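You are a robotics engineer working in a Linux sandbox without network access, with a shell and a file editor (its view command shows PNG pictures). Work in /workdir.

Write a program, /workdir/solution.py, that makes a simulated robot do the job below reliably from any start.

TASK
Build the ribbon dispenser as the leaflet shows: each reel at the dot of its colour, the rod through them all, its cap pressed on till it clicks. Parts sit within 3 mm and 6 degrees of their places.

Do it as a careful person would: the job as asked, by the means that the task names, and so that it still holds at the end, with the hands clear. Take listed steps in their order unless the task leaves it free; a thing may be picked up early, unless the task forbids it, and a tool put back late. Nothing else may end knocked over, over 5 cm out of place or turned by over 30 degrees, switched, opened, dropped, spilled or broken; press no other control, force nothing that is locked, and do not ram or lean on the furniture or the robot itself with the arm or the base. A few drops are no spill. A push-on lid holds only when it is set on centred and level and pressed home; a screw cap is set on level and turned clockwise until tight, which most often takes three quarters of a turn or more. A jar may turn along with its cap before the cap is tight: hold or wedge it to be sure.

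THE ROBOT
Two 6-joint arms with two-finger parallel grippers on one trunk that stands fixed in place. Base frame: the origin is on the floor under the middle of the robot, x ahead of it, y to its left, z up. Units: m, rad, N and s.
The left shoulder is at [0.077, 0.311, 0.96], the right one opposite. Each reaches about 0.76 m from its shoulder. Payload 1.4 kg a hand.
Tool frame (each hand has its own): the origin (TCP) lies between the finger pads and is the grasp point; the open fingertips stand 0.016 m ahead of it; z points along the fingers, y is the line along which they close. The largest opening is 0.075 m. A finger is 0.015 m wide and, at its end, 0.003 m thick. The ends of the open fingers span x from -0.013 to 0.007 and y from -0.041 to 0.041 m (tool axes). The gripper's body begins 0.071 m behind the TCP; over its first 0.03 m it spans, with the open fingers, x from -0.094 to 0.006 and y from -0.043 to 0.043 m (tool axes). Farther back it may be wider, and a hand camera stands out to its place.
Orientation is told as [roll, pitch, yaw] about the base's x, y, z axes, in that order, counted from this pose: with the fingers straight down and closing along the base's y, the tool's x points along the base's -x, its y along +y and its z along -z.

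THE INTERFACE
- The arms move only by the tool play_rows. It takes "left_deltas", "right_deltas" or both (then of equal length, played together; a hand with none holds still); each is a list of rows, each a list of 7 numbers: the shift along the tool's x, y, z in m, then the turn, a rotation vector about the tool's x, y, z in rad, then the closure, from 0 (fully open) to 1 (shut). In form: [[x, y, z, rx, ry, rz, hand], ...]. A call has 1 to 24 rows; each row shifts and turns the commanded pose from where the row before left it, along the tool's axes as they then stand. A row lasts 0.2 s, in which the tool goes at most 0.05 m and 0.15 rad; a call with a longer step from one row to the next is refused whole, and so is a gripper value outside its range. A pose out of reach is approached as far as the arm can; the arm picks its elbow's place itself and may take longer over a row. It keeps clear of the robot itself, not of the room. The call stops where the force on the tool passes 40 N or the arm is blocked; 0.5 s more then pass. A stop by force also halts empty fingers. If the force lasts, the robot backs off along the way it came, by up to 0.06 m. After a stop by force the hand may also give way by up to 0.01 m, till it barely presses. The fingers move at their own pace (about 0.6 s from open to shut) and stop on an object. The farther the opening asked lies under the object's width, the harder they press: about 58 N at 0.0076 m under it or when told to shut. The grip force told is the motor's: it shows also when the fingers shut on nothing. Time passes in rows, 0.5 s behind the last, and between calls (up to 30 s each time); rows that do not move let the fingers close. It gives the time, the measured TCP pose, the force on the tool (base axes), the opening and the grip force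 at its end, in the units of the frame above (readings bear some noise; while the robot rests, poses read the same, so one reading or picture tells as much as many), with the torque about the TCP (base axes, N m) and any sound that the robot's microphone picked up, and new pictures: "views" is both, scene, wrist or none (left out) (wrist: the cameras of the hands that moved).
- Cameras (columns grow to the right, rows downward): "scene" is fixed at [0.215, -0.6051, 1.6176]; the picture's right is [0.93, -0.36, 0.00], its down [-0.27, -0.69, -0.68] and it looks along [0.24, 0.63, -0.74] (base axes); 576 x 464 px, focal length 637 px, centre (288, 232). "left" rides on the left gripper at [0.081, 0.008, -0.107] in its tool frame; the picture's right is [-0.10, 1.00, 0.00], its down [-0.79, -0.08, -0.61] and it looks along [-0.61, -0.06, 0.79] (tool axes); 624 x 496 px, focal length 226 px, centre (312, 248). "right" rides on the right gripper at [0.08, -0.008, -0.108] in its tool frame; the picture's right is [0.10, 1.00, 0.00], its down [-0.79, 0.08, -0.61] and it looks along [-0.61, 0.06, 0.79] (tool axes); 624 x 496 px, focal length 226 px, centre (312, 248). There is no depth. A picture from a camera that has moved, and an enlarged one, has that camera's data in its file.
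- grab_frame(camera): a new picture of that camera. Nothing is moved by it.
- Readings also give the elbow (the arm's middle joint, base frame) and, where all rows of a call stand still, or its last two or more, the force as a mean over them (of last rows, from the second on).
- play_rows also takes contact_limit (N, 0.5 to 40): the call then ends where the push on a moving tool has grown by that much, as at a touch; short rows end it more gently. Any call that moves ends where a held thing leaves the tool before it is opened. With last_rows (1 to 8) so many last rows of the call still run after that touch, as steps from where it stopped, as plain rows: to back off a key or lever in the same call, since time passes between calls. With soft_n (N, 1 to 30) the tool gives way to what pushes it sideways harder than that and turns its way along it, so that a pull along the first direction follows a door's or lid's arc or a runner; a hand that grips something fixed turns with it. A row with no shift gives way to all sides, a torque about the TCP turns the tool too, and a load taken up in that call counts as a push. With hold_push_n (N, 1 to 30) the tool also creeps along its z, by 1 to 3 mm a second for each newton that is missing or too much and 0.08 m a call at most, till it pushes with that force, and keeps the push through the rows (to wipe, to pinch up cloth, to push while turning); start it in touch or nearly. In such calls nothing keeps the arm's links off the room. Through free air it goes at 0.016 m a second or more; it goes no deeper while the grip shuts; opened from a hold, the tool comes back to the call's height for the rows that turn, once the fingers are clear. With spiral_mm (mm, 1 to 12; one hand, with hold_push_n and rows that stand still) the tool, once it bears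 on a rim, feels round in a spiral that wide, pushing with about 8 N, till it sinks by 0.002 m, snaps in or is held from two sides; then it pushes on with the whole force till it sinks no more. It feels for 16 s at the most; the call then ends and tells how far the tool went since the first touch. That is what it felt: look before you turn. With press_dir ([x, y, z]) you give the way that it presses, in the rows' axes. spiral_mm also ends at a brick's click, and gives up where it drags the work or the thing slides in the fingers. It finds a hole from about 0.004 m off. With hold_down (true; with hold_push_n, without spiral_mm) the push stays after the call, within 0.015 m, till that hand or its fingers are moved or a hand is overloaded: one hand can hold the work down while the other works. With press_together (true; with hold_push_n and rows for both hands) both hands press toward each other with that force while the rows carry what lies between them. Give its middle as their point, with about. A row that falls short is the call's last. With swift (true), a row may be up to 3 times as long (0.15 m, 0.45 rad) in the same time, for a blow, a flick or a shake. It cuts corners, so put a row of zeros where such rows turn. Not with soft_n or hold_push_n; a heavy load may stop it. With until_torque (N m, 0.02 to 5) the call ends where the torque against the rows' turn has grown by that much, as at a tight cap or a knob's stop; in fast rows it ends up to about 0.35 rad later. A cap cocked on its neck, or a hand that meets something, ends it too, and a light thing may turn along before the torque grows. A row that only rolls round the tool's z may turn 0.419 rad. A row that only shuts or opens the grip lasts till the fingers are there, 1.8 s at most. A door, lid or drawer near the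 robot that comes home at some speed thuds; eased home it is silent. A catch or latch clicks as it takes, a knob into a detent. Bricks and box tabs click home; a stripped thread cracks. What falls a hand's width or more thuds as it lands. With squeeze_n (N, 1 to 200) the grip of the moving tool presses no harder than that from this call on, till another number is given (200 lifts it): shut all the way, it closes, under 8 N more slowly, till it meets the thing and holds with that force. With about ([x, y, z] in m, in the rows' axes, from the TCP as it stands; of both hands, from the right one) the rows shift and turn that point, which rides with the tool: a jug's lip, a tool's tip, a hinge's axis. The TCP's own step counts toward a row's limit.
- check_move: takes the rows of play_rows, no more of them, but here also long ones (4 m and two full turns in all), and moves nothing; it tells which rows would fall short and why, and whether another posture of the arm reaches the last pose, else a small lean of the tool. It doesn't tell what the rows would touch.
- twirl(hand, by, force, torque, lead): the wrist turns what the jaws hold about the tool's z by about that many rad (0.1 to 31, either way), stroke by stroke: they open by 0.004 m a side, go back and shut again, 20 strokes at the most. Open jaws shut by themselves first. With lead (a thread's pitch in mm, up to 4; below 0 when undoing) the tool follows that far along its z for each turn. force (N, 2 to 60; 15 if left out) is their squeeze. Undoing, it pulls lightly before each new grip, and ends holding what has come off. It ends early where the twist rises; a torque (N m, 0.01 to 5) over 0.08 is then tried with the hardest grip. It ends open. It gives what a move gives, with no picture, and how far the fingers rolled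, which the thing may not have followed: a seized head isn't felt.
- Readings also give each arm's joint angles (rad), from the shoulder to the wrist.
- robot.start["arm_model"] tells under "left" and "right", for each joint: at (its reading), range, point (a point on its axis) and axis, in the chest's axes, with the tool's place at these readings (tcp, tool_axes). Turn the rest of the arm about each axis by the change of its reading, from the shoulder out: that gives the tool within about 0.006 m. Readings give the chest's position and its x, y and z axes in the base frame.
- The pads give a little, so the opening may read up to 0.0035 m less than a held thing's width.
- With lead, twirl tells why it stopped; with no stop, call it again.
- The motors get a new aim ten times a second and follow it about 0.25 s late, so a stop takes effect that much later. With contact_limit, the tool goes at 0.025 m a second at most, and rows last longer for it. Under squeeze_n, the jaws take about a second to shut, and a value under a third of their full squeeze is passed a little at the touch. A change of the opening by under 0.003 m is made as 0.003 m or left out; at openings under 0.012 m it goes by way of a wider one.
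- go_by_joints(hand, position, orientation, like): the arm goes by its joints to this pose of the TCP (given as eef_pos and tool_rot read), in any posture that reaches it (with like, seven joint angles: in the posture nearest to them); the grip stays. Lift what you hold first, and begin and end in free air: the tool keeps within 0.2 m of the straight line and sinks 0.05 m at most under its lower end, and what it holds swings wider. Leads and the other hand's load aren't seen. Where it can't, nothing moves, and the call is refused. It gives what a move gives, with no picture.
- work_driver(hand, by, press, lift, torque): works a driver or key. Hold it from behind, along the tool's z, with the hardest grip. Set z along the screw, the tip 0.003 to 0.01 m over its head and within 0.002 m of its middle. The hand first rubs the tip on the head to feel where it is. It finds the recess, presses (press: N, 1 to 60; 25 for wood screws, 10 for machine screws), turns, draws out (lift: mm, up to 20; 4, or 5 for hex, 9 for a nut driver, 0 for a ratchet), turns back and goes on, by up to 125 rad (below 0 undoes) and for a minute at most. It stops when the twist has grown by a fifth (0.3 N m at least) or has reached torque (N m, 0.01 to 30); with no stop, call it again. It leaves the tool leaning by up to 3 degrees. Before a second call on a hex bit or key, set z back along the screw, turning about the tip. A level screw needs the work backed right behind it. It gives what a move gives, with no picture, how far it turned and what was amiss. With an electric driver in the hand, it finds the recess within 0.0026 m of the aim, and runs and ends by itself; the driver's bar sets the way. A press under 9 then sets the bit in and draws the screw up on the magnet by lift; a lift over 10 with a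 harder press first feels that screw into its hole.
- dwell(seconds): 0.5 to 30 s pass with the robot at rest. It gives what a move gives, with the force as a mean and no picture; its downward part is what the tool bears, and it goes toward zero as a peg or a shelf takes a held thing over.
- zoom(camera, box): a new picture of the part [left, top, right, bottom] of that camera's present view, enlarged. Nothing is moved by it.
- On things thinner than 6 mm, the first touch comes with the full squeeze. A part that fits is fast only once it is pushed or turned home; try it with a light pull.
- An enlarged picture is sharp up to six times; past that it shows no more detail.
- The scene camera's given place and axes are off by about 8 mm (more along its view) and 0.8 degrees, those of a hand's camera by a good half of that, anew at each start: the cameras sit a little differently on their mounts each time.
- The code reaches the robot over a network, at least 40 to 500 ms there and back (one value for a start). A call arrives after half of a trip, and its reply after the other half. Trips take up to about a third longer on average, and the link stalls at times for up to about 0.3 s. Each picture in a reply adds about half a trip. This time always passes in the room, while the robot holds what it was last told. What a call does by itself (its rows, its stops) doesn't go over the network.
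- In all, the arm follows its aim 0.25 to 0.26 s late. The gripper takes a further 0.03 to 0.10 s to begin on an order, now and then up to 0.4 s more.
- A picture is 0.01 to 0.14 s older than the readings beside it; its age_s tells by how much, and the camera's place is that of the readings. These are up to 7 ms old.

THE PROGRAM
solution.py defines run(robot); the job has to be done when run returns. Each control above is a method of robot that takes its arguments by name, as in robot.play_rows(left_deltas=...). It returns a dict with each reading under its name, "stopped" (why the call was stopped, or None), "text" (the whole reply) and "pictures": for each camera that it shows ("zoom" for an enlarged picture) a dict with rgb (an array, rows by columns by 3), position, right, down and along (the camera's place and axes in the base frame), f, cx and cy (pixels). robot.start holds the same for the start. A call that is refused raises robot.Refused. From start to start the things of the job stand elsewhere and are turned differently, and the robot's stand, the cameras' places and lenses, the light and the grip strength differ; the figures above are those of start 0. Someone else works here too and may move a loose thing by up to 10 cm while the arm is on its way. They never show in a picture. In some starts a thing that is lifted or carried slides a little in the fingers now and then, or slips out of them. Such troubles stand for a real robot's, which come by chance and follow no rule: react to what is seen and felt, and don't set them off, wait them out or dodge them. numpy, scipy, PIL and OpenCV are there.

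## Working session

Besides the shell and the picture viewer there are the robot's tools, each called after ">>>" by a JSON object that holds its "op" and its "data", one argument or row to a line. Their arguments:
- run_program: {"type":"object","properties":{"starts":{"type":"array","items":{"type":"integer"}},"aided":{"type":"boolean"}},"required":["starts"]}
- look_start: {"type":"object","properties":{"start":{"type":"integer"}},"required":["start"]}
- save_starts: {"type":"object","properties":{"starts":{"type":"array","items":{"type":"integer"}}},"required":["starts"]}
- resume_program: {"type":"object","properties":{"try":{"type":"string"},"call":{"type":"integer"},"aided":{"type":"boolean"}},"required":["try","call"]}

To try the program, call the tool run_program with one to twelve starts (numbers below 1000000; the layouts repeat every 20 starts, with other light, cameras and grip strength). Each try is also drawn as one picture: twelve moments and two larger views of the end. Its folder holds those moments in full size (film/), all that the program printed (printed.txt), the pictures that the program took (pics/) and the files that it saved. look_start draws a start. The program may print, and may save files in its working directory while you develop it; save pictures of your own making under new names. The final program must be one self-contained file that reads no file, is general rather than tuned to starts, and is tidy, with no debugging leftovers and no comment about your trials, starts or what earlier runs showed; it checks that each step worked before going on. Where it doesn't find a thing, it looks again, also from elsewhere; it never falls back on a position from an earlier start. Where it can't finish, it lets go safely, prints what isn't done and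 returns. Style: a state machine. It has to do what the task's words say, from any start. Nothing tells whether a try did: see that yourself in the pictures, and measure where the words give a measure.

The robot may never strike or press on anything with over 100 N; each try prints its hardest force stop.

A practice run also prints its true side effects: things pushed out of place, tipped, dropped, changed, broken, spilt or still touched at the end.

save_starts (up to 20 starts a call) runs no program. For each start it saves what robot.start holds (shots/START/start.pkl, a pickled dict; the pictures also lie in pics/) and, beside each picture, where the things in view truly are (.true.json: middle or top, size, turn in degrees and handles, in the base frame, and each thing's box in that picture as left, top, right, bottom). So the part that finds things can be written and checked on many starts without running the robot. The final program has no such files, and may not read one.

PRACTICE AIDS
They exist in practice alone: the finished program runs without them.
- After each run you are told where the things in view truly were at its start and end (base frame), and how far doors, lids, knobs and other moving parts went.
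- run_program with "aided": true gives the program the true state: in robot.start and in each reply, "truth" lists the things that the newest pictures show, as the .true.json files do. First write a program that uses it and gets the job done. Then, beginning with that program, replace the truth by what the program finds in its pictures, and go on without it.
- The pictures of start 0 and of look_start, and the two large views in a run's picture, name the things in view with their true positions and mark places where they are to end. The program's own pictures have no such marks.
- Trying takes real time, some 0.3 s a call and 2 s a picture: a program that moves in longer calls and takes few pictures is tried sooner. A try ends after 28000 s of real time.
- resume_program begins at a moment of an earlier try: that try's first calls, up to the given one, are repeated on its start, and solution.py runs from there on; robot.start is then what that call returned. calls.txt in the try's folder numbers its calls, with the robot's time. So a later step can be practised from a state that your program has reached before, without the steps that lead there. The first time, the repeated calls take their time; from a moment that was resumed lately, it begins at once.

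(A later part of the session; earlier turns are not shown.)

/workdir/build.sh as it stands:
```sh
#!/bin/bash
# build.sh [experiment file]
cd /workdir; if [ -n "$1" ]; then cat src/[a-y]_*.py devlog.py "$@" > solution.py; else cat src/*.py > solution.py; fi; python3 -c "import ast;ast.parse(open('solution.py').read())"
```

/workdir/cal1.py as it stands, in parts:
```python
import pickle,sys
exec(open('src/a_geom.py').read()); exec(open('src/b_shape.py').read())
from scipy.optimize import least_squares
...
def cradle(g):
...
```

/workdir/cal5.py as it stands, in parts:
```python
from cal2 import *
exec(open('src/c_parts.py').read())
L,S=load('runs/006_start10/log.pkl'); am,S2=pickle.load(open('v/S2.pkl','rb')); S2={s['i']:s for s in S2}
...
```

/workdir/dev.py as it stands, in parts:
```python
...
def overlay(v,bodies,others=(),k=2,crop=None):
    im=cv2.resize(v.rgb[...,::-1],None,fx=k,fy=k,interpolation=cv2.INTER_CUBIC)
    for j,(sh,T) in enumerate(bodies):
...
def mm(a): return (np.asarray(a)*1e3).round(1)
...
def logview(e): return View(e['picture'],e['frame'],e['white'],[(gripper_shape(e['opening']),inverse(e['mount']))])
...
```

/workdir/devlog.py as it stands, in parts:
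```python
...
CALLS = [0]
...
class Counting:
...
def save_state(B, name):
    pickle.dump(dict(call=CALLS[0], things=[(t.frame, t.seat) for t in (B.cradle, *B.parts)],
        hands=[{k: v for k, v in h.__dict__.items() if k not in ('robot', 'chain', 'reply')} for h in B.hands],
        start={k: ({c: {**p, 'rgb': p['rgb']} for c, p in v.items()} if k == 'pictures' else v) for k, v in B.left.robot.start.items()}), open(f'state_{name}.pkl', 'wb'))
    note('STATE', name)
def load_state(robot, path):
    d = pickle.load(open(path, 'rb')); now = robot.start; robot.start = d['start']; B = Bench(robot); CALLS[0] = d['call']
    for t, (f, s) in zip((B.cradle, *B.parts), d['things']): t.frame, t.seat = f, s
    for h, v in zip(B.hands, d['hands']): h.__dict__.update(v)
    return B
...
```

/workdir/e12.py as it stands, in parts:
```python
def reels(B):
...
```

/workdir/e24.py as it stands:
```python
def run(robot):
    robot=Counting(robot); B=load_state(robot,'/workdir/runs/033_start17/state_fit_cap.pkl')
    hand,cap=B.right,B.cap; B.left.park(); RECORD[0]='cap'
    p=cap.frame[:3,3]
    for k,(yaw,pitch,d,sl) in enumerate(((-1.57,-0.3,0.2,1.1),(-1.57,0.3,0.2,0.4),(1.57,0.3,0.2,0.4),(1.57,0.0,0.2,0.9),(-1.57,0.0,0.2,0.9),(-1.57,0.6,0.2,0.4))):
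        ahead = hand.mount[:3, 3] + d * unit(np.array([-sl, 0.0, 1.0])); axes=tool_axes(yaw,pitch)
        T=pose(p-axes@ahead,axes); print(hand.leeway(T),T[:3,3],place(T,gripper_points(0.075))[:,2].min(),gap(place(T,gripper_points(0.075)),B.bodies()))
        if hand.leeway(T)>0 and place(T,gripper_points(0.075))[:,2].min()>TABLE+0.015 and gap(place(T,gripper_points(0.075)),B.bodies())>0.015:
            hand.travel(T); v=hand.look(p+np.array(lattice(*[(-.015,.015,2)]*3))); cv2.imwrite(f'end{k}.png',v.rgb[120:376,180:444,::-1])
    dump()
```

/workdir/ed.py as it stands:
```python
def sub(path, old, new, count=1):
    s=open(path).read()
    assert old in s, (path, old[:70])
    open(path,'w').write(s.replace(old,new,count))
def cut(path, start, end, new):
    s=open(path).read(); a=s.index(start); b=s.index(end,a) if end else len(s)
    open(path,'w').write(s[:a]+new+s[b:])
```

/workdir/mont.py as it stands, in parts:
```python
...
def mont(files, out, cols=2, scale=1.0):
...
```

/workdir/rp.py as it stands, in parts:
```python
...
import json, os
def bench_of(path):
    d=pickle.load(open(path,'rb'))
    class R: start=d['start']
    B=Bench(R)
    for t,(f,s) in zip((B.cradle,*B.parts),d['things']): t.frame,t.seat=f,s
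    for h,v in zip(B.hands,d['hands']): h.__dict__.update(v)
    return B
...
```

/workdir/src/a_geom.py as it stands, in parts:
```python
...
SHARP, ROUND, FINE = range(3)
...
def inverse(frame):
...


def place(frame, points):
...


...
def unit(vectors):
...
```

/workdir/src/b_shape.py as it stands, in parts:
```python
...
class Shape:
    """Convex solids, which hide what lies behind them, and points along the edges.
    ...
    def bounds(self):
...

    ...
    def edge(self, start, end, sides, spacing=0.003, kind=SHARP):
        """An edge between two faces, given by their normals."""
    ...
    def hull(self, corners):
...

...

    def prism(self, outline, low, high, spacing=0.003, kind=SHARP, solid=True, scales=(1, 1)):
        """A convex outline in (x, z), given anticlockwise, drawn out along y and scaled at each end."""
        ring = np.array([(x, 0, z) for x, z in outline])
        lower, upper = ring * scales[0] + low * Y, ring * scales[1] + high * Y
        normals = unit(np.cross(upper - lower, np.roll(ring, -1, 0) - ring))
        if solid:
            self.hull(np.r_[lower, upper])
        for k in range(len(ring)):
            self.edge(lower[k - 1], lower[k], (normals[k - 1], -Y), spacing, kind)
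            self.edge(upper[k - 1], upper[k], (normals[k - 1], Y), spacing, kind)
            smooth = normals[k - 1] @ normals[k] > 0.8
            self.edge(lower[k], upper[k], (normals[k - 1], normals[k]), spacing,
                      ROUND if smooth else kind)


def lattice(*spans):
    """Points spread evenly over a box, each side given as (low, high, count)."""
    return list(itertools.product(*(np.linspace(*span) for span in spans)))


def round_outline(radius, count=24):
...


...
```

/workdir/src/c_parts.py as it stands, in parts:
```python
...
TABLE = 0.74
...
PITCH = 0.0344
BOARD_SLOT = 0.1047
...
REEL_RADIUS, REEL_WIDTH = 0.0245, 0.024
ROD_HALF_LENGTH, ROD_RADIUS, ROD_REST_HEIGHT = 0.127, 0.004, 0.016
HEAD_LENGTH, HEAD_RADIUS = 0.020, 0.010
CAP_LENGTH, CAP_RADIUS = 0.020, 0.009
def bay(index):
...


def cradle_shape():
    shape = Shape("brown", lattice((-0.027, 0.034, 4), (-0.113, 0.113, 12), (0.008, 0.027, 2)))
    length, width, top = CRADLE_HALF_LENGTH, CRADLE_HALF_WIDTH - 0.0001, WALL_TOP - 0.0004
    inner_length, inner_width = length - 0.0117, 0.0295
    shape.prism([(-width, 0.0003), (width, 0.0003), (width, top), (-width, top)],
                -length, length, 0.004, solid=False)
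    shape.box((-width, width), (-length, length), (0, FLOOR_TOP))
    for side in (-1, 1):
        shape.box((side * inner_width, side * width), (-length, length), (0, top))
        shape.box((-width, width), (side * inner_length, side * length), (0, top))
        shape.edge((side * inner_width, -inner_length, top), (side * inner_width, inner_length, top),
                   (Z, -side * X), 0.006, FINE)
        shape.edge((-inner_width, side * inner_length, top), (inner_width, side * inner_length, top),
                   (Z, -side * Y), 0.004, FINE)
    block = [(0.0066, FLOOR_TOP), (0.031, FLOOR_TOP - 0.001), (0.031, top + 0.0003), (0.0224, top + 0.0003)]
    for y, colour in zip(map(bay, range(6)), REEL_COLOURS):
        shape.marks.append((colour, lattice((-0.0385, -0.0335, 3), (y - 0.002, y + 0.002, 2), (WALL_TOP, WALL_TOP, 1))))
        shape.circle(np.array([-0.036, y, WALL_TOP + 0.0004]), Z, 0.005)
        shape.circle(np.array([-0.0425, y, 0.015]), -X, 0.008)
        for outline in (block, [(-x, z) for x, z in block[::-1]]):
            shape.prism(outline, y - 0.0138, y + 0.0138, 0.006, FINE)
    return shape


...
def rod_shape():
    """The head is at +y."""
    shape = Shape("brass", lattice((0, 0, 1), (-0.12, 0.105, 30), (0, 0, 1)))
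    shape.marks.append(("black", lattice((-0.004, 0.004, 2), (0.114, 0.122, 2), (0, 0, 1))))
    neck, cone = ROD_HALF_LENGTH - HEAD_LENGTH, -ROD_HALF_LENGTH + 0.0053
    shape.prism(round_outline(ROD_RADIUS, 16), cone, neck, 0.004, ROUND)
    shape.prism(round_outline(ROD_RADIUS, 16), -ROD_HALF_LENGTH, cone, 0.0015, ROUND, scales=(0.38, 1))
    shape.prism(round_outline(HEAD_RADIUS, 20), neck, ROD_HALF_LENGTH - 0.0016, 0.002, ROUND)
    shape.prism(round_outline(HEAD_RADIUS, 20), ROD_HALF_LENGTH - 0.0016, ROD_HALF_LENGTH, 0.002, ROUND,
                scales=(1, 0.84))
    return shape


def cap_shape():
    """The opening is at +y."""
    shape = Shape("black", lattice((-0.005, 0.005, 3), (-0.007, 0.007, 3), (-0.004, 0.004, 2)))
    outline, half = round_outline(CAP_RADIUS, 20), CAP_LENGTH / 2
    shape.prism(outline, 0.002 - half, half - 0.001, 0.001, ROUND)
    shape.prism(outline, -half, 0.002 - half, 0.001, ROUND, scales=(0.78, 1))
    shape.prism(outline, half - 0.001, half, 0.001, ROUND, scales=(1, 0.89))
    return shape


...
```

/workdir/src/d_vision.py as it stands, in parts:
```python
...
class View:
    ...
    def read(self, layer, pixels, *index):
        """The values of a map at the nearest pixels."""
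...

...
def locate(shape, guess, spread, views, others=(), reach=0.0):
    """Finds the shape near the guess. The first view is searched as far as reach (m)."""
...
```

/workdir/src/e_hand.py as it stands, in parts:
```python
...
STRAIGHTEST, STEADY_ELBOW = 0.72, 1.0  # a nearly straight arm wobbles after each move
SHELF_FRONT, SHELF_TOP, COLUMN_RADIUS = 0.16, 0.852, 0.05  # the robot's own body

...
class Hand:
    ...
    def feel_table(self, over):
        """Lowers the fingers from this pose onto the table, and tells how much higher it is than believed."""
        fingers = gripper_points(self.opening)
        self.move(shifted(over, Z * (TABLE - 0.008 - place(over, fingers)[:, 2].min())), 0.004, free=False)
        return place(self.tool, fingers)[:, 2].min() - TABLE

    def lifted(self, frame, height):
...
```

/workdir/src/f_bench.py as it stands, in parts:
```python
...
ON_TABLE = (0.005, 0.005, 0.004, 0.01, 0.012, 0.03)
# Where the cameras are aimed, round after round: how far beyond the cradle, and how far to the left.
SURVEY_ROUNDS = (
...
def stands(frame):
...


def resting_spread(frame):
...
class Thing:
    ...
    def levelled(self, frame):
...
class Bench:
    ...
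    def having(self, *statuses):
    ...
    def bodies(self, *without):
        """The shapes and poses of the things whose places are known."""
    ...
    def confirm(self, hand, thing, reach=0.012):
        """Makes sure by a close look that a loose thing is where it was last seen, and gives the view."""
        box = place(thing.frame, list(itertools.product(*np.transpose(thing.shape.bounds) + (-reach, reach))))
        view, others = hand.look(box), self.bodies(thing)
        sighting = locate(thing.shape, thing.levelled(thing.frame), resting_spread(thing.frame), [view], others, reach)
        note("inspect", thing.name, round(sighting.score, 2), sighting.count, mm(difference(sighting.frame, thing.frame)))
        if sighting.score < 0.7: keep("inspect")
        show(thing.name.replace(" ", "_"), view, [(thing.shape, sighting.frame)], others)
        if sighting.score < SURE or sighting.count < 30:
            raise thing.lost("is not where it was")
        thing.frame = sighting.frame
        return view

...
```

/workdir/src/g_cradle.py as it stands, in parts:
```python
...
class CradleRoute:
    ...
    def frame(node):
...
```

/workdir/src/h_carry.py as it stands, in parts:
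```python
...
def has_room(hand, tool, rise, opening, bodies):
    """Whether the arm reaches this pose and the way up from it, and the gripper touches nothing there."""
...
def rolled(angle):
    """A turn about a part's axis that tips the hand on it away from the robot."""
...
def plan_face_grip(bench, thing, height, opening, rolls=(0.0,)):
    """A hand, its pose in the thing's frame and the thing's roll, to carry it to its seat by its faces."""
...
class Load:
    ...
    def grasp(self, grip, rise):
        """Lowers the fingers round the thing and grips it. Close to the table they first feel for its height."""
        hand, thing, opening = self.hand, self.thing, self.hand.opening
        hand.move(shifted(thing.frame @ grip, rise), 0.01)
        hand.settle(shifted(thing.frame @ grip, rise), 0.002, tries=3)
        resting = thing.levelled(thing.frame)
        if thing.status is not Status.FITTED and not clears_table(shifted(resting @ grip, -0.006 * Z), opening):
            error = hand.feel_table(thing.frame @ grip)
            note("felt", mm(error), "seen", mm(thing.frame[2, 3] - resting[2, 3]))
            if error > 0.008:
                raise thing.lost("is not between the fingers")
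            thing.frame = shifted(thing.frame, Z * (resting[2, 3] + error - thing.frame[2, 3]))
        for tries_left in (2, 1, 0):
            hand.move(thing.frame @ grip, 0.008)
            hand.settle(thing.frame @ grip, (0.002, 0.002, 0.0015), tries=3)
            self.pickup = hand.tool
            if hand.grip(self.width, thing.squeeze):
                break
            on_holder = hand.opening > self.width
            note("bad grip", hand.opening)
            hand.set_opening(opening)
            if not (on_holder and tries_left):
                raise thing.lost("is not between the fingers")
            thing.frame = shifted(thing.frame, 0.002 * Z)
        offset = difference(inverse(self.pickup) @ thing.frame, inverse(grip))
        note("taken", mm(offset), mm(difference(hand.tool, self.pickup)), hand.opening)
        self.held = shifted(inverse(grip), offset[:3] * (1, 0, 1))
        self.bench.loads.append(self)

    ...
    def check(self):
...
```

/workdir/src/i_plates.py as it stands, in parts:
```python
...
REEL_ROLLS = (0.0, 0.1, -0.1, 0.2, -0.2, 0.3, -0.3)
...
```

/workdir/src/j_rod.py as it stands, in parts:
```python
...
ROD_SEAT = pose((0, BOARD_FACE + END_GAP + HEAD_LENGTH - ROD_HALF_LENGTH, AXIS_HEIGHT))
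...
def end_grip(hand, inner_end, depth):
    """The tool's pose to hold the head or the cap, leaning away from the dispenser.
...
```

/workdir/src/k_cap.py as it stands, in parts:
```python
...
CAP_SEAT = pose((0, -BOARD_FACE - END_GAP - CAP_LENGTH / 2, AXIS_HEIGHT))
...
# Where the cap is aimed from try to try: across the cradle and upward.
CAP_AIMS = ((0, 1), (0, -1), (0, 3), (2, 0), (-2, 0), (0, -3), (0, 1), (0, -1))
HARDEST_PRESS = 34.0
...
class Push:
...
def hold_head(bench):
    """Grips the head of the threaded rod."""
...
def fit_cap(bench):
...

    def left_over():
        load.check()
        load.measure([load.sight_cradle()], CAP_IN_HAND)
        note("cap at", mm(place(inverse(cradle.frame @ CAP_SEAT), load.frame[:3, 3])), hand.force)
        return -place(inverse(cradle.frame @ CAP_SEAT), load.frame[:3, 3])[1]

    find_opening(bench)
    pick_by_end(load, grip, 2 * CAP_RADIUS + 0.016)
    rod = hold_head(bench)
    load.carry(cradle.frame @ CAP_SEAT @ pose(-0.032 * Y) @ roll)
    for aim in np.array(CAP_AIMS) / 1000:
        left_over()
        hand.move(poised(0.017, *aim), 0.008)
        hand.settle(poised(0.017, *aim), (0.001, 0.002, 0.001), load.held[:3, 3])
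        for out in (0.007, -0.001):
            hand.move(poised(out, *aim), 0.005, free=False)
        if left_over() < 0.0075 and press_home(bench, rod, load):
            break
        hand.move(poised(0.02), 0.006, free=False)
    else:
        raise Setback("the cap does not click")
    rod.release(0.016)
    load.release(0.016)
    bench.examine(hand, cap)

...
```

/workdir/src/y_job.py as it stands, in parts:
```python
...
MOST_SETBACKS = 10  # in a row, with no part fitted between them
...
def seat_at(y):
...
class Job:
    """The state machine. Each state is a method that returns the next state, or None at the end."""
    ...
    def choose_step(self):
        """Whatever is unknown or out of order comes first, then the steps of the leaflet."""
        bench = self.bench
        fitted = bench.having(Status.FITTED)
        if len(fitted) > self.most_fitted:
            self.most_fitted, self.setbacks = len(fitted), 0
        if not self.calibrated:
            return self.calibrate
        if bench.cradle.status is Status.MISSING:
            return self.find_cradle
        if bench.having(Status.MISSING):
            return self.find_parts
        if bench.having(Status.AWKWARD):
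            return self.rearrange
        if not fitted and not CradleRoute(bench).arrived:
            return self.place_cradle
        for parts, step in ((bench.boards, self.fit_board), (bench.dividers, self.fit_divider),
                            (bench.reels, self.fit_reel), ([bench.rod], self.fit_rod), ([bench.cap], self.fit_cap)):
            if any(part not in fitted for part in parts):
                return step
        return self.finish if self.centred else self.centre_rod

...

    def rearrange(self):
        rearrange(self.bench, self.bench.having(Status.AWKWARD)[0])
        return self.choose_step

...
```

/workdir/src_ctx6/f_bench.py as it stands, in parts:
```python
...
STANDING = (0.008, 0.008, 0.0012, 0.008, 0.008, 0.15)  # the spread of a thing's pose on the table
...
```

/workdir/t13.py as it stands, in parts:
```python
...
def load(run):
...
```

```bash
cd /workdir; python3 - <<'E'
from ed import *
p='src/y_job.py'
sub(p,'''            self.most_fitted, self.setbacks = len(fitted), 0
''','''            self.most_fitted, self.setbacks = len(fitted), 0
            for part in bench.having(Status.AWKWARD):
                part.status = Status.LOOSE
''')
sub(p,'''        if bench.having(Status.AWKWARD):
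            return self.rearrange
''','''        for part in bench.having(Status.LOOSE, Status.AWKWARD):
            if not stands(part.frame) and part is not bench.cap:
                return functools.partial(self.rearrange, part)
''')
sub(p,'''            if any(part not in fitted for part in parts):
                return step
''','''            waiting = [part for part in parts if part not in fitted]
            if any(part.status is Status.LOOSE for part in waiting):
                return step
            if waiting:
                return functools.partial(self.rearrange, waiting[0])
''')
sub(p,'''    def rearrange(self):
        rearrange(self.bench, self.bench.having(Status.AWKWARD)[0])
''','''    def rearrange(self, part):
        self.setbacks += 1
        if self.setbacks > MOST_SETBACKS:
            return self.give_up
        rearrange(self.bench, part)
''')
p='devlog.py'
sub(p,'things=[(t.frame, t.seat) for t in (B.cradle, *B.parts)]','things=[(t.frame, t.seat, t.home, t.status.name) for t in (B.cradle, *B.parts)]')
sub(p,'    for t, (f, s) in zip((B.cradle, *B.parts), d[\'things\']): t.frame, t.seat = f, s\n','    set_things(B, d, path)\n')
sub(p,'def load_state','''def set_things(B, d, path):
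    import os
    if len(d['things'][0]) == 2:
        homes = pickle.load(open(os.path.dirname(path) + '/state_turn_cradle.pkl', 'rb'))['things'] if os.path.exists(os.path.dirname(path) + '/state_turn_cradle.pkl') else d['things']
        d['things'] = [(f, s, h[0], 'FITTED' if s is not None else 'LOOSE' if f is not None else 'MISSING') for (f, s), h in zip(d['things'], homes)]
    for t, (f, s, h, st) in zip((B.cradle, *B.parts), d['things']): t.frame, t.seat, t.home, t.status = f, s, h, Status[st]
def load_state''')
s=open('devlog.py').read(); a=s.index('def set_things'); b=s.index('def load_state')
sub('rp.py',"    for t,(f,s) in zip((B.cradle,*B.parts),d['things']): t.frame,t.seat=f,s\n","    set_things(B,d,path)\n")
sub('rp.py','def bench_of',s[a:b]+'def bench_of')
open('devlog.py','a').write('''
def drive(job, state=None, stop=(), limit=10**9):
    t0 = time.time(); last = None; state = state or job.choose_step; n = 0
    while state:
        name = getattr(state, 'func', state).__name__
        if name in stop or n > limit: print('stopped at', name, CALLS[0]); save_state(job.bench, 'stop'); return
        if name != 'choose_step':
            note('=====', name, round(time.time() - t0)); n += 1
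            if name != last and last and not job.bench.loads: save_state(job.bench, f'{name}_{CALLS[0]}')
            last = name
        try: state = state()
        except (Setback, job.robot.Refused) as e:
            print(name, CALLS[0], e); note('SETBACK', e); job.setbacks += 1
            state = job.recover if job.setbacks <= MOST_SETBACKS else job.give_up
    print('end', CALLS[0], round(time.time() - t0))
def resume(robot, path):
    robot = Counting(robot); B = load_state(robot, '/workdir/runs/' + path); job = Job.__new__(Job)
    job.robot, job.bench, job.calibrated, job.centred = robot, B, True, False
    job.setbacks = job.most_fitted = job.drags = job.nudges = 0
    return job
''')
E
cat > e25.py <<'E'
def run(robot):
    drive(Job(Counting(robot)))
E
cat > t27.py <<'E'
from rp import *
import glob
note=lambda *a:None
for f in sorted(glob.glob('runs/03[13]_start*/state_fit_boards.pkl')):
    B=bench_of(f); out=[]
    def plan(th,y,h,op):
        th.seat=seat_at(y); hand,g,r=plan_face_grip(B,th,h,op,REEL_ROLLS if "reel" in th.name else (0.,)); th.status=Status.FITTED; out.append(f"{hand.side[0]}{np.arctan2(g[0,2],-g[2,2]):.2f}")
    try:
        for th,y in zip(sorted(B.boards,key=lambda t:-t.frame[1,3]),(BOARD_SLOT,-BOARD_SLOT)): plan(th,y,th.shape.bounds[1][2]-.018,.029)
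        for th,y in zip(sorted(B.dividers,key=lambda t:t.frame[:2,3]@(1,-.3)),PITCH*np.arange(-2,3)): plan(th,y,th.shape.bounds[1][2]-.018,.026)
        for th in sorted(B.reels,key=lambda t:t.frame[:2,3]@(1,.3)): plan(th,bay(B.reels.index(th)),REEL_RADIUS-.009,.044)
        g=end_grip(B.left,ROD_HALF_LENGTH-HEAD_LENGTH,.007); out+=['rod',[int(has_room(B.left,B.rod.frame@rolled(r)@g,.04,.04,B.bodies(B.rod))) for r in (0,.05,.1)]]
        g=end_grip(B.right,CAP_LENGTH/2,.004); out+=['cap',[int(has_room(B.right,B.cap.frame@rolled(r)@g,.04,.034,B.bodies(B.cap))) for r in (0,.05,.1)]]
    except Setback as e: out.append(str(e))
    print(f.split('/')[1][9:],*out)
E
python3 t27.py
```

```text
0 l0.45 r0.60 r0.40 r0.50 r0.55 r0.70 r0.80 l0.10 l0.35 l0.15 l0.25 l0.10 l0.10 rod [1, 1, 1] cap [0, 0, 0]
1 l0.20 r0.20 r0.10 r0.10 r0.20 r0.35 r0.45 l0.10 l0.15 l0.10 l0.10 l0.10 l0.10 rod [1, 1, 1] cap [1, 1, 1]
12 l0.10 r0.10 r0.10 r0.10 r0.10 r0.10 r0.20 l0.10 l0.10 l0.10 l0.10 l0.10 l0.10 rod [1, 1, 1] cap [1, 1, 1]
13 l0.10 r0.10 r0.10 r0.10 r0.10 r0.10 r0.10 l0.10 l0.10 l0.10 l0.10 l0.10 l0.10 rod [1, 1, 1] cap [1, 1, 1]
14 l0.10 r0.10 r0.10 r0.10 r0.10 r0.10 r0.15 l0.10 l0.10 l0.10 l0.10 l0.10 l0.10 rod [1, 1, 1] cap [1, 1, 1]
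15 l0.15 r0.30 r0.20 r0.30 r0.40 r0.50 r0.65 l0.10 l0.10 l0.10 l0.10 l0.10 l0.10 rod [1, 1, 1] cap [1, 1, 1]
2 l0.10 r0.10 r0.10 r0.10 r0.10 r0.10 r0.10 l0.10 l0.10 l0.10 l0.10 l0.10 l0.10 rod [1, 1, 1] cap [1, 1, 1]
4 l0.10 r0.10 r0.10 r0.10 r0.10 r0.15 r0.30 l0.10 l0.10 l0.10 l0.10 l0.10 l0.10 rod [1, 1, 1] cap [1, 1, 1]
5 l0.10 r0.25 r0.10 r0.10 r0.25 r0.35 r0.50 l0.10 l0.10 l0.10 l0.10 l0.10 l0.10 rod [1, 1, 1] cap [1, 1, 1]
6 l0.10 r0.10 r0.10 r0.10 r0.10 r0.15 r0.30 l0.10 l0.10 l0.10 l0.10 l0.10 l0.10 rod [1, 1, 1] cap [1, 1, 1]
8 l0.10 r0.10 r0.10 r0.10 r0.10 r0.10 r0.10 l0.10 l0.10 l0.10 l0.10 l0.10 l0.10 rod [1, 1, 1] cap [1, 1, 1]
9 l0.10 r0.10 r0.10 r0.10 r0.10 r0.10 r0.20 l0.10 l0.10 l0.10 l0.10 l0.10 l0.10 rod [1, 1, 1] cap [1, 1, 1]
16 l0.10 r0.20 r0.10 r0.10 r0.20 r0.35 r0.50 l0.10 l0.10 l0.10 l0.10 l0.10 l0.10 rod [1, 1, 1] cap [0, 0, 0]
17 l0.10 r0.10 r0.10 r0.10 r0.10 r0.10 r0.20 l0.10 l0.10 l0.10 l0.10 l0.10 l0.10 rod [1, 1, 1] cap [1, 1, 1]
19 l0.15 r0.15 r0.10 r0.10 r0.15 r0.30 r0.45 l0.10 l0.10 l0.10 l0.10 l0.10 l0.10 rod [1, 1, 1] cap [1, 1, 1]
20 l0.45 r0.60 r0.40 r0.45 r0.55 r0.65 r0.75 l0.10 l0.40 l0.15 l0.25 l0.10 l0.10 rod [1, 1, 1] cap [0, 0, 0]
22 l0.10 r0.10 r0.10 r0.10 r0.10 r0.10 r0.15 l0.10 l0.10 l0.10 l0.10 l0.10 l0.10 rod [1, 1, 1] cap [1, 1, 1]
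23 l0.10 r0.20 r0.10 r0.15 r0.25 r0.35 r0.50 l0.10 l0.10 l0.10 l0.10 l0.10 l0.10 rod [1, 1, 1] cap [1, 1, 1]
25 l0.10 r0.25 r0.10 r0.15 r0.25 r0.35 r0.50 l0.10 l0.10 l0.10 l0.10 l0.10 l0.10 rod [1, 1, 1] cap [1, 1, 1]
28 l0.10 r0.10 r0.10 r0.10 r0.10 r0.10 r0.10 l0.10 l0.10 l0.10 l0.10 l0.10 l0.10 rod [1, 1, 1] cap [1, 1, 1]
30 l0.10 r0.10 r0.10 r0.10 r0.10 r0.10 r0.10 l0.10 l0.10 l0.10 l0.10 l0.10 l0.10 rod [1, 1, 1] cap [1, 1, 1]
31 l0.10 r0.10 r0.10 r0.10 r0.10 r0.20 r0.30 l0.10 l0.10 l0.10 l0.10 l0.10 l0.10 rod [1, 1, 1] cap [1, 1, 1]
```

```bash
cd /workdir; grep STATE runs/033_start{16,17,27,28,30,33}/notes.txt runs/031_start0/notes.txt | sed 's/runs.//; s/.notes.txt//' | tr '\n' ' '
cat > e26.py <<'E'
STATES = {}
def run(robot):
    import glob
    here = np.array(robot.start['left_joint angles'] + robot.start['right_joint angles'])
    best = None
    for f in glob.glob('/workdir/runs/*/state_*.pkl'):
        if f.split('/')[-2] in WANT:
            d = pickle.load(open(f, 'rb'))
            e = np.abs(np.concatenate([h['joints'] for h in d['hands']]) - here[[0,1,3,4,5,6,7,8,10,11,12,13]]).max()
            if best is None or e < best[0]: best = (e, f)
    print('resume', best[1][14:], round(best[0], 4))
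    job = resume(robot, best[1][14:]); prepare(job)
    drive(job, stop=STOP)
E
cat > x.py <<'E'
WANT = ('033_start16', '033_start17', '033_start28', '031_start0', '033_start30', '033_start27', '033_start33'); STOP = ()
def prepare(job):
    for part, seat in ((job.bench.rod, ROD_SEAT),):
        pass
E
./build.sh e26.py x.py
```

```text
033_start16:[51] STATE find_parts 033_start16:[69] STATE turn_cradle 033_start16:[92] STATE fit_boards 033_start16:[158] STATE fit_dividers 033_start16:[294] STATE fit_reels 033_start16:[465] STATE fit_rod 033_start16:[524] STATE fit_cap 033_start16:[524] STATE setback 033_start17:[51] STATE find_parts 033_start17:[68] STATE turn_cradle 033_start17:[134] STATE fit_boards 033_start17:[182] STATE fit_dividers 033_start17:[306] STATE fit_reels 033_start17:[462] STATE fit_rod 033_start17:[527] STATE fit_cap 033_start17:[554] STATE setback 033_start27:[50] STATE find_parts 033_start27:[69] STATE turn_cradle 033_start27:[74] STATE setback 033_start28:[46] STATE find_parts 033_start28:[63] STATE turn_cradle 033_start28:[147] STATE fit_boards 033_start28:[195] STATE fit_dividers 033_start28:[315] STATE fit_reels 033_start28:[456] STATE fit_rod 033_start28:[492] STATE setback 033_start30:[49] STATE find_parts 033_start30:[66] STATE turn_cradle 033_start30:[91] STATE fit_boards 033_start30:[141] STATE fit_dividers 033_start30:[266] STATE fit_reels 033_start30:[401] STATE fit_rod 033_start30:[464] STATE fit_cap 033_start30:[477] STATE setback 033_start33:[50] STATE find_parts 033_start33:[67] STATE turn_cradle 033_start33:[73] STATE setback 031_start0:[51] STATE find_parts 031_start0:[73] STATE turn_cradle 031_start0:[215] STATE fit_boards 031_start0:[301] STATE fit_dividers 031_start0:[490] STATE fit_reels 031_start0:[675] STATE fit_rod 031_start0:[748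] STATE fit_cap 031_start0:[826] STATE setback 
```

>>> {"op": "resume_program", "data": {
  "try": "033_start17",
  "call": 527
}}

```text
start 17: the program ran to its end; ended at 963 s after 104 calls; force stops 0; side effects: none; picture: runs/039_start17/film.png
truly, at the start (base frame, m): dispenser cradle middle [0.467, 0.018, 0.755], turned 62.0 degrees; end board middle [0.49, 0.19, 0.773], turned -90.0 degrees; end board middle [0.49, -0.19, 0.773], turned -90.0 degrees; divider middle [0.305, -0.19, 0.767], turned -90.0 degrees; divider middle [0.305, -0.245, 0.767], turned -90.0 degrees; divider middle [0.305, -0.3, 0.767], turned -90.0 degrees; divider middle [0.4, -0.22, 0.767], turned -90.0 degrees; divider middle [0.4, -0.275, 0.767], turned -90.0 degrees; red satin reel middle [0.4, 0.252, 0.765], turned -180.0 degrees; orange satin reel middle [0.305, 0.19, 0.765], turned -180.0 degrees; yellow satin reel middle [0.4, 0.314, 0.765], turned -180.0 degrees; green satin reel middle [0.305, 0.314, 0.765], turned -180.0 degrees; blue satin reel middle [0.4, 0.19, 0.765], turned -180.0 degrees; purple satin reel middle [0.305, 0.252, 0.765], turned -180.0 degrees; reel rod middle [0.305, 0.005, 0.756], turned -90.0 degrees; rod cap middle [0.49, -0.28, 0.749], turned 90.0 degrees
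truly, at the end (base frame, m): dispenser cradle middle [0.395, -0.005, 0.755], turned -90.0 degrees; end board middle [0.395, 0.099, 0.787], turned -90.0 degrees; end board middle [0.396, -0.11, 0.787], turned -90.0 degrees; divider middle [0.395, -0.074, 0.781], turned -90.0 degrees; divider middle [0.395, -0.04, 0.781], turned -90.0 degrees; divider middle [0.395, -0.005, 0.781], turned -90.0 degrees; divider middle [0.395, 0.029, 0.781], turned -90.0 degrees; divider middle [0.395, 0.063, 0.781], turned -90.0 degrees; red satin reel middle [0.394, 0.079, 0.783], turned -180.0 degrees; orange satin reel middle [0.394, 0.046, 0.782], turned -127.0 degrees; yellow satin reel middle [0.395, 0.011, 0.782], turned -180.0 degrees; green satin reel middle [0.395, -0.023, 0.783], turned -180.0 degrees; blue satin reel middle [0.395, -0.055, 0.782], turned -180.0 degrees; purple satin reel middle [0.395, -0.091, 0.783], turned 0.0 degrees; reel rod middle [0.396, -0.002, 0.782], turned 180.0 degrees; rod cap middle [0.396, -0.128, 0.782], turned 179.0 degrees
resume 033_start17/state_fit_cap.pkl 0.0072
fit_cap 532 the cap is not where it was
The dispenser is built.
end 631 201
```

```bash
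cd /workdir; cut -c1-220 runs/039_start17/notes.txt | grep -v "close view\|^.[0-9]*.      "; ls runs/039_start17/*.jpg
```

```text
[527] ===== fit_cap 0
[532] inspect cap 0.56 177 [ 0.4 -5.6  1.4 -1.  -0.1 30.3]
[532] SETBACK the cap is not where it was
[532] ===== recover 8
[532] STATE recover_532
[535] ===== find_parts 15
[535] STATE find_parts_535
[537] right 0.91 [ -0.3   2.1  -2.1  19.4 -12.6   7.8] True
[539] right 0.86 [  0.2  -0.6  -0.2   6.7 -12.9   3.3] True
[542] right 0.8 [  3.1   0.7  -4.   12.9 -17.8  -4.6] False
[542] candidates cap [(np.float64(0.73), 3, 490.0, -274.0, 749.0), (np.float64(0.6), 2, 487.0, -275.0, 750.0), (np.float64(0.6), 2, 487.0, -275.0, 750.0), (np.float64(0.83), 2, 490.0, -275.0, 749.0), (np.float64(0.76), 2
[542] found cap [(np.float64(0.73), 3)] [ 489.7 -274.5  749. ] -179 [ 0. -0.  1.]
[542] ===== fit_cap 27
[542] STATE fit_cap_542
[546] inspect cap 0.61 176 [ -1.9  -2.1   1.6  -1.1   0.2 -48.2]
[546] bore -1 0.0059335288 0.07532562
[551] inspect cap 0.94 155 [ 1.3  1.8 -0.9  4.4 -0.3 41.5]
[554] felt 4.6 seen 0.7
[559] bad grip 0.0217
[564] taken [-0.5 -0.4  0.9 -1.3  0.6  1.3] [ 0.2  0.2 -0.  -2.  -2.6 -0.5] 0.0175
[569]    offset rod 0.72 71 [  0.4  -1.7  -0.5 -31.3   4.    3.5]
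[574] taken [ 1.  -0.4  0.   1.8  0.4  1.4] [-0.   0.1 -0.2 -0.  -0.9  0.5] 0.019
[578] measure 0.83 86 [ 0.2  0.2 -1.3 -1.7 -0.   0.5]
[578] cap at [ -2.7 -31.3  -2. ] [ 0.7 -0.5  1.1]
[582] measure 0.88 86 [ 0.2  0.  -0.7 -5.2  0.   0.9]
[582] cap at [ 1.3 -8.1 -0.6] [ 2.1 -5.3  2.8]
[584] measure 0.88 86 [-0.1 -0.  -0.8  3.5  0.1  0.7]
[584] cap at [ -2.7 -17.1  -1.1] [-1.7  0.9  1.1]
[590] measure 0.84 88 [-0.1  0.  -0.3 -1.8  0.  -1.2]
[590] cap at [ 1.  -7.8 -1.4] [ 1.5 -3.5  3.3]
[592] measure 0.88 86 [ 0.  -0.  -0.2  4.9  0.  -0.5]
[592] cap at [ -1.5 -16.9  -1.3] [-1.2 -0.3  0.9]
[598] measure 0.83 86 [-0.1  0.1 -0.   2.2 -0.  -0.9]
[598] cap at [ 1.  -2.8  1.2] [ 1.6 -1.9 -0.7]
[598] force 4.0
[599] force 7.0
[600] force 10.0
[601] force 13.0
[602] REPLY play_rows heard: snap ['heard']
[602] force 6.5
[603] force 0.0
[609]    offset cap 0.86 157 [ 0.3 -1.7  0.6  6.5 -8.6  5.5]
[609] ===== centre_rod 165
[609] STATE centre_rod_609
[612]    offset rod 0.74 72 [ 0.2 -0.8  0.6 23.5 -4.8  3.5]
[615]    offset cap 0.7 151 [-0.5 -1.4  0.3 16.8 -0.4 -5.6]
[615] ends [-0.8 -1.4]
[615] ===== finish 176
[615] STATE finish_615
[618]    offset end board 0.92 88 [ -0.4  -0.2  -0.4 -20.9  17.4  17.1]
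[619]    offset end board 0.94 88 [ -0.2   0.7  -0.6  19.7  14.9 -12.2]
[620]    offset divider 0.97 74 [ -0.3  -0.   -0.5 -20.5  13.4   8.8]
[621]    offset divider 0.95 74 [ -0.8   0.5  -0.6  20.   15.2 -10.6]
[622]    offset divider 1.0 76 [ -0.2   0.3  -0.8 -12.3  15.8   1.8]
[623]    offset divider 0.98 66 [-0.8  0.3 -0.3  1.2 -2.5 -1.5]
[624]    offset divider 0.97 74 [-0.2 -0.3 -0.8  9.3 10.9 -6.5]
[625]    offset red reel 0.87 122 [-0.8 -0.8 -0.1 -7.5 -5.6 22. ]
[626]    offset orange reel 0.87 150 [ 0.6  0.2 -1.3 14.7 -4.9  1.4]
[627]    offset yellow reel 0.93 161 [ 0.  -0.7 -0.2  2.   1.4  0.1]
[628]    offset green reel 0.89 161 [  0.3  -0.8  -0.8 -10.4   2.4  -4.5]
[629]    offset blue reel 0.81 118 [ -0.7   1.8  -0.7  10.1   0.8 -13.7]
[630]    offset purple reel 0.84 128 [  0.3  -1.   -1.2 -14.   -2.1 -17.9]
runs/039_start17/ov001_cap.jpg
runs/039_start17/ov002_survey.jpg
runs/039_start17/ov003_cap.jpg
runs/039_start17/ov004_cap.jpg
runs/039_start17/ov005_load.jpg
runs/039_start17/ov006_load.jpg
runs/039_start17/ov007_load.jpg
runs/039_start17/ov008_load.jpg
runs/039_start17/ov009_load.jpg
runs/039_start17/ov010_load.jpg
```

```bash
cd /workdir; python3 mont.py v/a.png 3 0.7 runs/039_start17/ov00[1345]_*.jpg runs/039_start17/ov00[68]_*.jpg
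```

```text
(no output)
```

View /workdir/v/a.png

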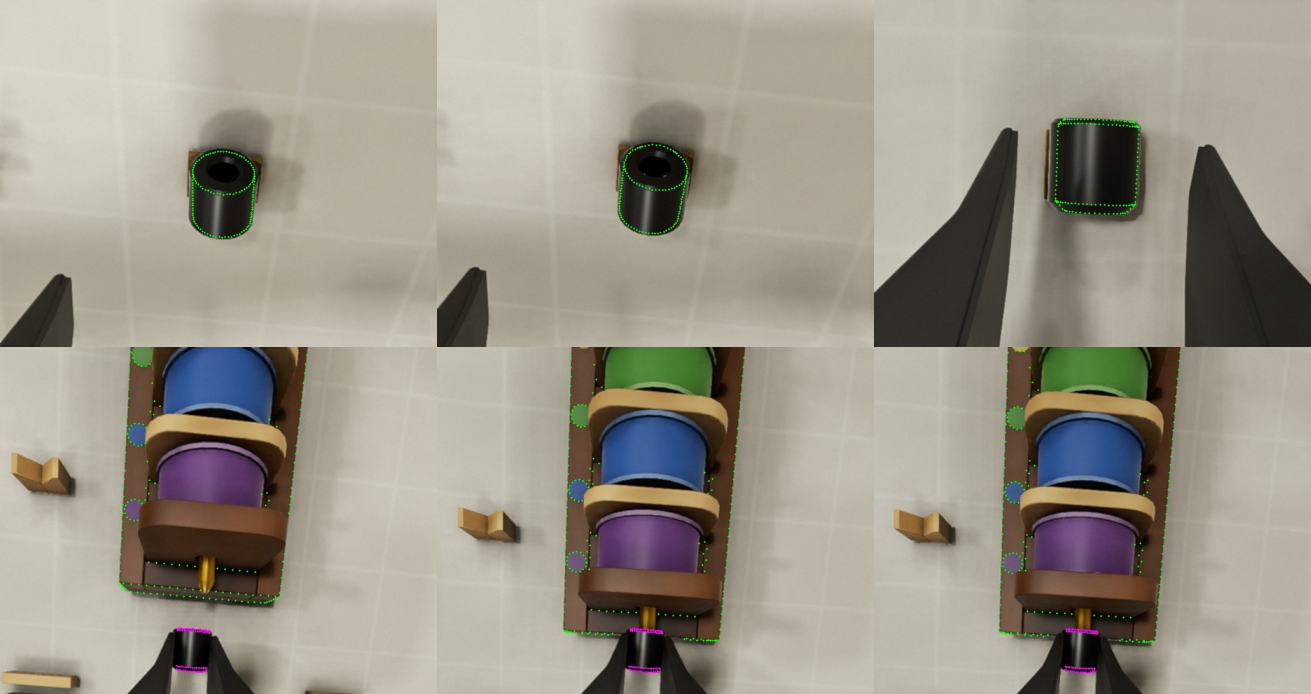

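```bash
cd /workdir; python3 - <<'E'
from ed import *
p='src/b_shape.py'
sub(p,'''    def prism(self, outline, low, high, spacing=0.003, kind=SHARP, solid=True, scales=(1, 1)):
        """A convex outline in (x, z), given anticlockwise, drawn out along y and scaled at each end."""
        ring = np.array([(x, 0, z) for x, z in outline])
        lower, upper = ring * scales[0] + low * Y, ring * scales[1] + high * Y
''','''    def prism(self, outline, low, high, spacing=0.003, kind=SHARP, solid=True):
        """A convex outline in (x, z), given anticlockwise, drawn out along y."""
        ring = np.array([(x, 0, z) for x, z in outline])
        lower, upper = ring + low * Y, ring + high * Y
''')
sub(p,'''

def lattice''','''
    def lathe(self, profile, count, spacing):
        """A convex body round the y axis, given by (y, radius) pairs. Only its outline shows."""
        rings = np.array([[(x, y, z) for x, z in round_outline(radius, count)] for y, radius in profile])
        self.hull(np.vstack(rings))
        bands = unit(np.cross(rings[1:] - rings[:-1], np.roll(rings[1:], -1, 1) - rings[1:]))
        normals = [[-Y] * count, *bands, [Y] * count]
        for k in range(count):
            for ring, before, after in zip(rings, normals, normals[1:]):
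                self.edge(ring[k - 1], ring[k], (before[k - 1], after[k - 1]), spacing, ROUND)
            for lower, upper, band in zip(rings, rings[1:], bands):
                self.edge(lower[k], upper[k], (band[k - 1], band[k]), spacing, ROUND)


def lattice''')
p='src/c_parts.py'
cut(p,'    neck, cone = ROD_HALF','    return shape','''    end, neck = ROD_HALF_LENGTH, ROD_HALF_LENGTH - HEAD_LENGTH
    shape.lathe([(-end, 0.0015), (0.0053 - end, ROD_RADIUS), (neck, ROD_RADIUS)], 16, 0.0025)
    shape.lathe([(neck, HEAD_RADIUS), (end - 0.0016, HEAD_RADIUS), (end, HEAD_RADIUS - 0.0016)], 20, 0.0015)
''')
cut(p,'    outline, half = round_outline(CAP_RADIUS','    return shape','''    end = CAP_LENGTH / 2
    shape.lathe([(-end, CAP_RADIUS - 0.002), (0.002 - end, CAP_RADIUS), (end - 0.001, CAP_RADIUS),
                 (end, CAP_RADIUS - 0.001)], 20, 0.001)
''')
E
cat > t30.py <<'E'
from rp import *
L=pickle.load(open('runs/038_start17/log.pkl','rb')); B=bench_of('runs/033_start17/state_fit_cap.pkl'); ims=[]
rail=Shape('x')
for s in (1,-1):
    for h in (0.0032,0.005):
        rail.edge((s*.01085,-.008,h-.009),(s*.01085,.008,h-.009),(Z,Z),0.001)
for k in (1,2,5):
    v=logview(L[k]); s=locate(B.cap.shape,B.cap.frame,STANDING,[v],[],.012); print(s.score,s.count,mm(s.frame[:3,3]))
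    ims.append(overlay(v,[(B.cap.shape,s.frame),(rail,s.frame)],k=3,crop=(210,130,420,370)))
mont(ims,'v/a.png',3)
E
python3 t30.py
```

```text
0.41 100 [ 488.6 -276.9  750.7]
0.3958333333333333 96 [ 489.6 -274.   749.9]
0.6170212765957447 94 [ 486.4 -279.4  750.3]
```

View /workdir/v/a.png

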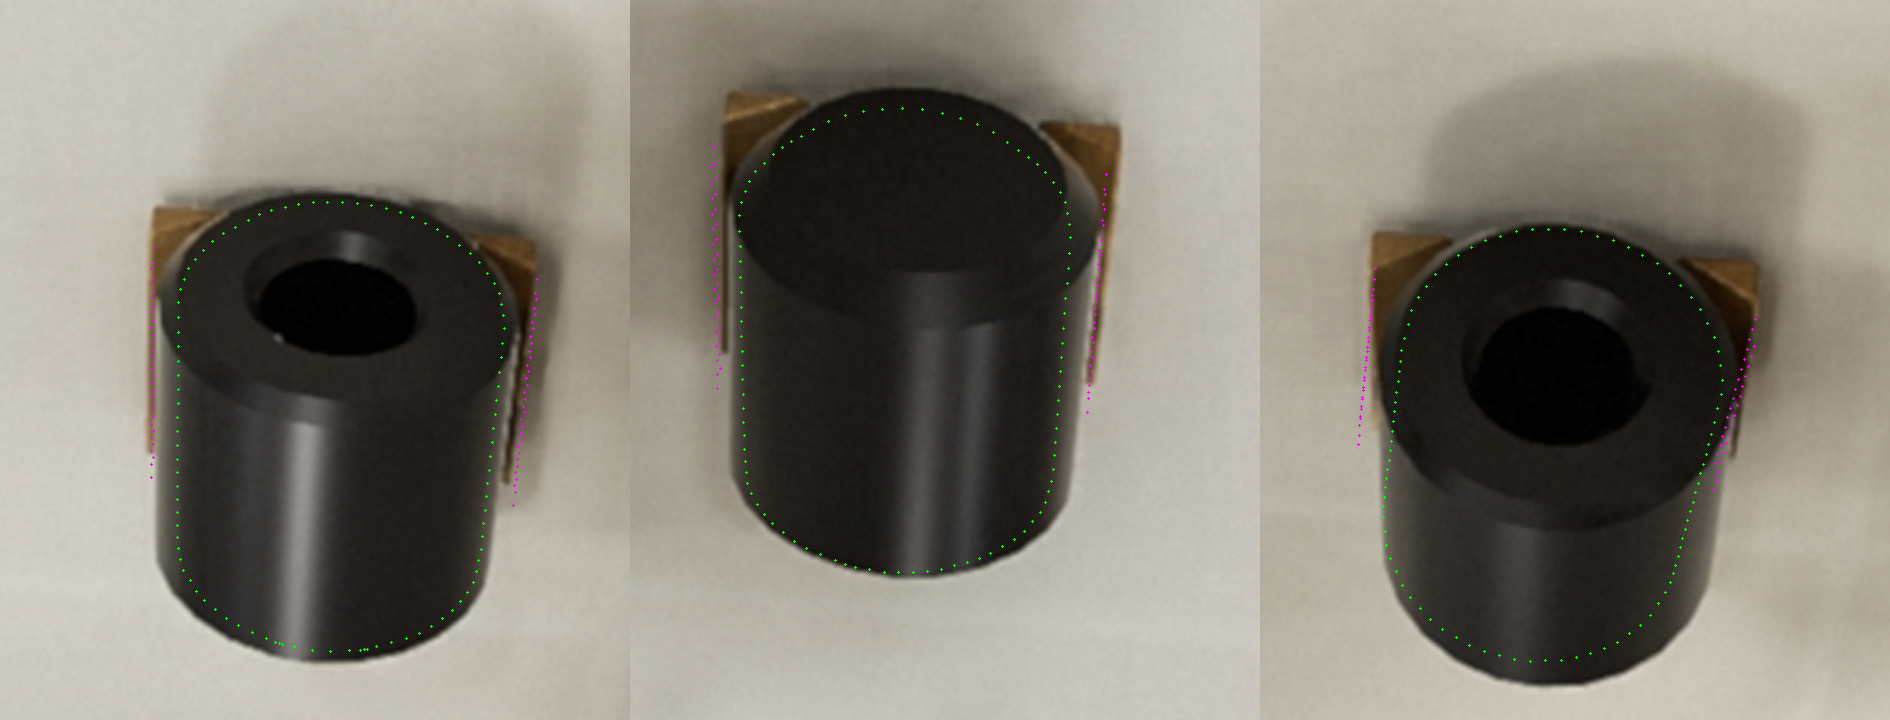

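```bash
cd /workdir; python3 - <<'E'
import json
d=json.load(open('shots/17/pics/000_scene.true.json'))
for t in (d if isinstance(d,list) else d.get('things',d)):
    if 'cap' in str(t) or 'rod' in str(t): print(t)
E
cat > t30.py <<'E'
from rp import *
L=pickle.load(open('runs/038_start17/log.pkl','rb')); B=bench_of('runs/033_start17/state_fit_cap.pkl'); ims=[]
for k in (1,2,5):
    v=logview(L[k]); s=locate(B.cap.shape,B.cap.frame,(.02,.02,.02,.01,.01,.15),[v],[],.012)
    s=locate(B.cap.shape,s.frame,(.02,.02,.02,.01,.01,.15),[v],[],0); print(s.score,s.count,mm(s.frame[:3,3]), mm(v.frame[:3,3]), v.focal, v.size, v.scale)
E
python3 t30.py
```

```text
{'name': 'reel rod', 'centre': [0.305, 0.005, 0.756], 'size': [0.02, 0.02, 0.254], 'yaw': -90.0, 'tilt': 90, 'foot_top_z': [0.746, 0.766], 'box': [264, 226, 337, 318]}
{'name': 'rod cap', 'centre': [0.49, -0.28, 0.749], 'size': [0.018, 0.018, 0.02], 'yaw': 90.0, 'tilt': 90, 'foot_top_z': [0.74, 0.758], 'box': [298, 142, 310, 153]}
0.87 100 [ 488.2 -271.9  756.9] [ 488.  -146.9  904.9] 1131.4 [624 496] 2.628479784033735
0.8333333333333334 96 [ 489.1 -279.   755.5] [ 487.7 -397.9  906.4] 1131.4 [624 496] 2.628479784033735
0.8936170212765957 94 [ 486.8 -271.2  756.3] [ 487.3 -106.9  861.2] 1131.4 [624 496] 2.628479784033735
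```

```bash
cd /workdir; python3 - <<'E'
from ed import *
p='src/f_bench.py'
sub(p,'''        sighting = locate(thing.shape, thing.levelled(thing.frame), resting_spread(thing.frame), [view], others, reach)
''','''        spread = resting_spread(thing.frame) + np.r_[SAG * np.abs(thing.frame[2, :3]), 0, 0, 0]
        sighting = locate(thing.shape, thing.levelled(thing.frame), spread, [view], others, reach)
''')
sub(p,'# Where the cameras are aimed, round','SAG = 0.003  # how much the height of the table seems to change with the arm\'s posture\n# Where the cameras are aimed, round')
p='src/e_hand.py'
sub(p,'[:, 2].min() - TABLE\n','[:, 2].min() - TABLE + FLEX\n')
sub(p,'SHELF_FRONT, SHELF_TOP','FLEX = 0.0015  # how far the arm gives under a light push without its readings showing it\nSHELF_FRONT, SHELF_TOP')
sub('src/h_carry.py','if error > 0.008:','if error > 0.011:')
p='src/k_cap.py'
sub(p,'CAP_AIMS = ((0, 1), (0, -1), (0, 3), (2, 0), (-2, 0), (0, -3), (0, 1), (0, -1))','CAP_AIMS = ((0, 2.5), (0, 0.5), (0, 4.5), (-2, 2), (2, 2), (0, -2), (0, 2.5), (0, 0.5))\nTIP_DEPTH = 0.0115  # of the rod in the cap, once that has clicked')
sub(p,'''    def left_over():
        load.check()
''','''    def tip_depth():
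        load.check()
''')
sub(p,'''        return -place(inverse(cradle.frame @ CAP_SEAT), load.frame[:3, 3])[1]
''','''        note("rod at", mm(place(inverse(rod_seat), rod.frame[:3, 3])))
        return (TIP_DEPTH + place(inverse(cradle.frame @ CAP_SEAT), load.frame[:3, 3])[1]
                - place(inverse(rod_seat), rod.frame[:3, 3])[1])
''')
sub(p,'    rod = hold_head(bench)\n','    rod = hold_head(bench)\n    rod_seat = cradle.frame @ ROD_SEAT  # as the left hand sees it\n')
sub(p,'        left_over()\n','        tip_depth()\n')
sub(p,'if left_over() < 0.0075 and','if tip_depth() > 0.0025 and')
E
python3 t30.py; ./build.sh e26.py x.py
```

```text
0.87 100 [ 488.2 -271.9  756.9] [ 488.  -146.9  904.9] 1131.4 [624 496] 2.628479784033735
0.8333333333333334 96 [ 489.1 -279.   755.5] [ 487.7 -397.9  906.4] 1131.4 [624 496] 2.628479784033735
0.8936170212765957 94 [ 486.8 -271.2  756.3] [ 487.3 -106.9  861.2] 1131.4 [624 496] 2.628479784033735
```

>>> {"op": "resume_program", "data": {
  "try": "031_start0",
  "call": 748
}}

```text
start 0: the program ran to its end; ended at 1593 s after 156 calls; force stops 0; side effects: none; picture: runs/040_start0/film.png
truly, at the start (base frame, m): dispenser cradle middle [0.587, 0.017, 0.755], turned 78.0 degrees; end board middle [0.64, 0.24, 0.773], turned -90.0 degrees; end board middle [0.64, -0.14, 0.773], turned -90.0 degrees; divider middle [0.455, -0.14, 0.767], turned -90.0 degrees; divider middle [0.455, -0.195, 0.767], turned -90.0 degrees; divider middle [0.455, -0.25, 0.767], turned -90.0 degrees; divider middle [0.55, -0.17, 0.767], turned -90.0 degrees; divider middle [0.55, -0.225, 0.767], turned -90.0 degrees; red satin reel middle [0.55, 0.302, 0.765], turned -180.0 degrees; orange satin reel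 middle [0.455, 0.24, 0.765], turned -180.0 degrees; yellow satin reel middle [0.55, 0.364, 0.765], turned -180.0 degrees; green satin reel middle [0.455, 0.364, 0.765], turned -180.0 degrees; blue satin reel middle [0.55, 0.24, 0.765], turned -180.0 degrees; purple satin reel middle [0.455, 0.302, 0.765], turned -180.0 degrees; reel rod middle [0.455, 0.055, 0.756], turned -90.0 degrees; rod cap middle [0.64, -0.23, 0.749], turned 90.0 degrees
truly, at the end (base frame, m): dispenser cradle middle [0.54, 0.02, 0.755], turned -90.0 degrees; end board middle [0.54, 0.124, 0.787], turned -90.0 degrees; end board middle [0.541, -0.085, 0.787], turned -90.0 degrees; divider middle [0.54, -0.049, 0.781], turned -90.0 degrees; divider middle [0.54, -0.015, 0.781], turned -90.0 degrees; divider middle [0.54, 0.02, 0.781], turned -90.0 degrees; divider middle [0.54, 0.054, 0.781], turned -90.0 degrees; divider middle [0.54, 0.088, 0.781], turned -90.0 degrees; red satin reel middle [0.539, 0.105, 0.783], turned 0.0 degrees; orange satin reel middle [0.539, 0.072, 0.782], turned -126.0 degrees; yellow satin reel middle [0.54, 0.038, 0.783], turned 0.0 degrees; green satin reel middle [0.54, 0.002, 0.782], turned -180.0 degrees; blue satin reel middle [0.54, -0.034, 0.783], turned 0.0 degrees; purple satin reel middle [0.54, -0.067, 0.782], turned -180.0 degrees; reel rod middle [0.541, 0.024, 0.782], turned 0.0 degrees; rod cap middle [0.541, -0.102, 0.782], turned 179.0 degrees
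resume 031_start0/state_fit_cap.pkl 0.0072
fit_cap 748 no hand can take the cap as it lies
The dispenser is built.
end 904 294
```

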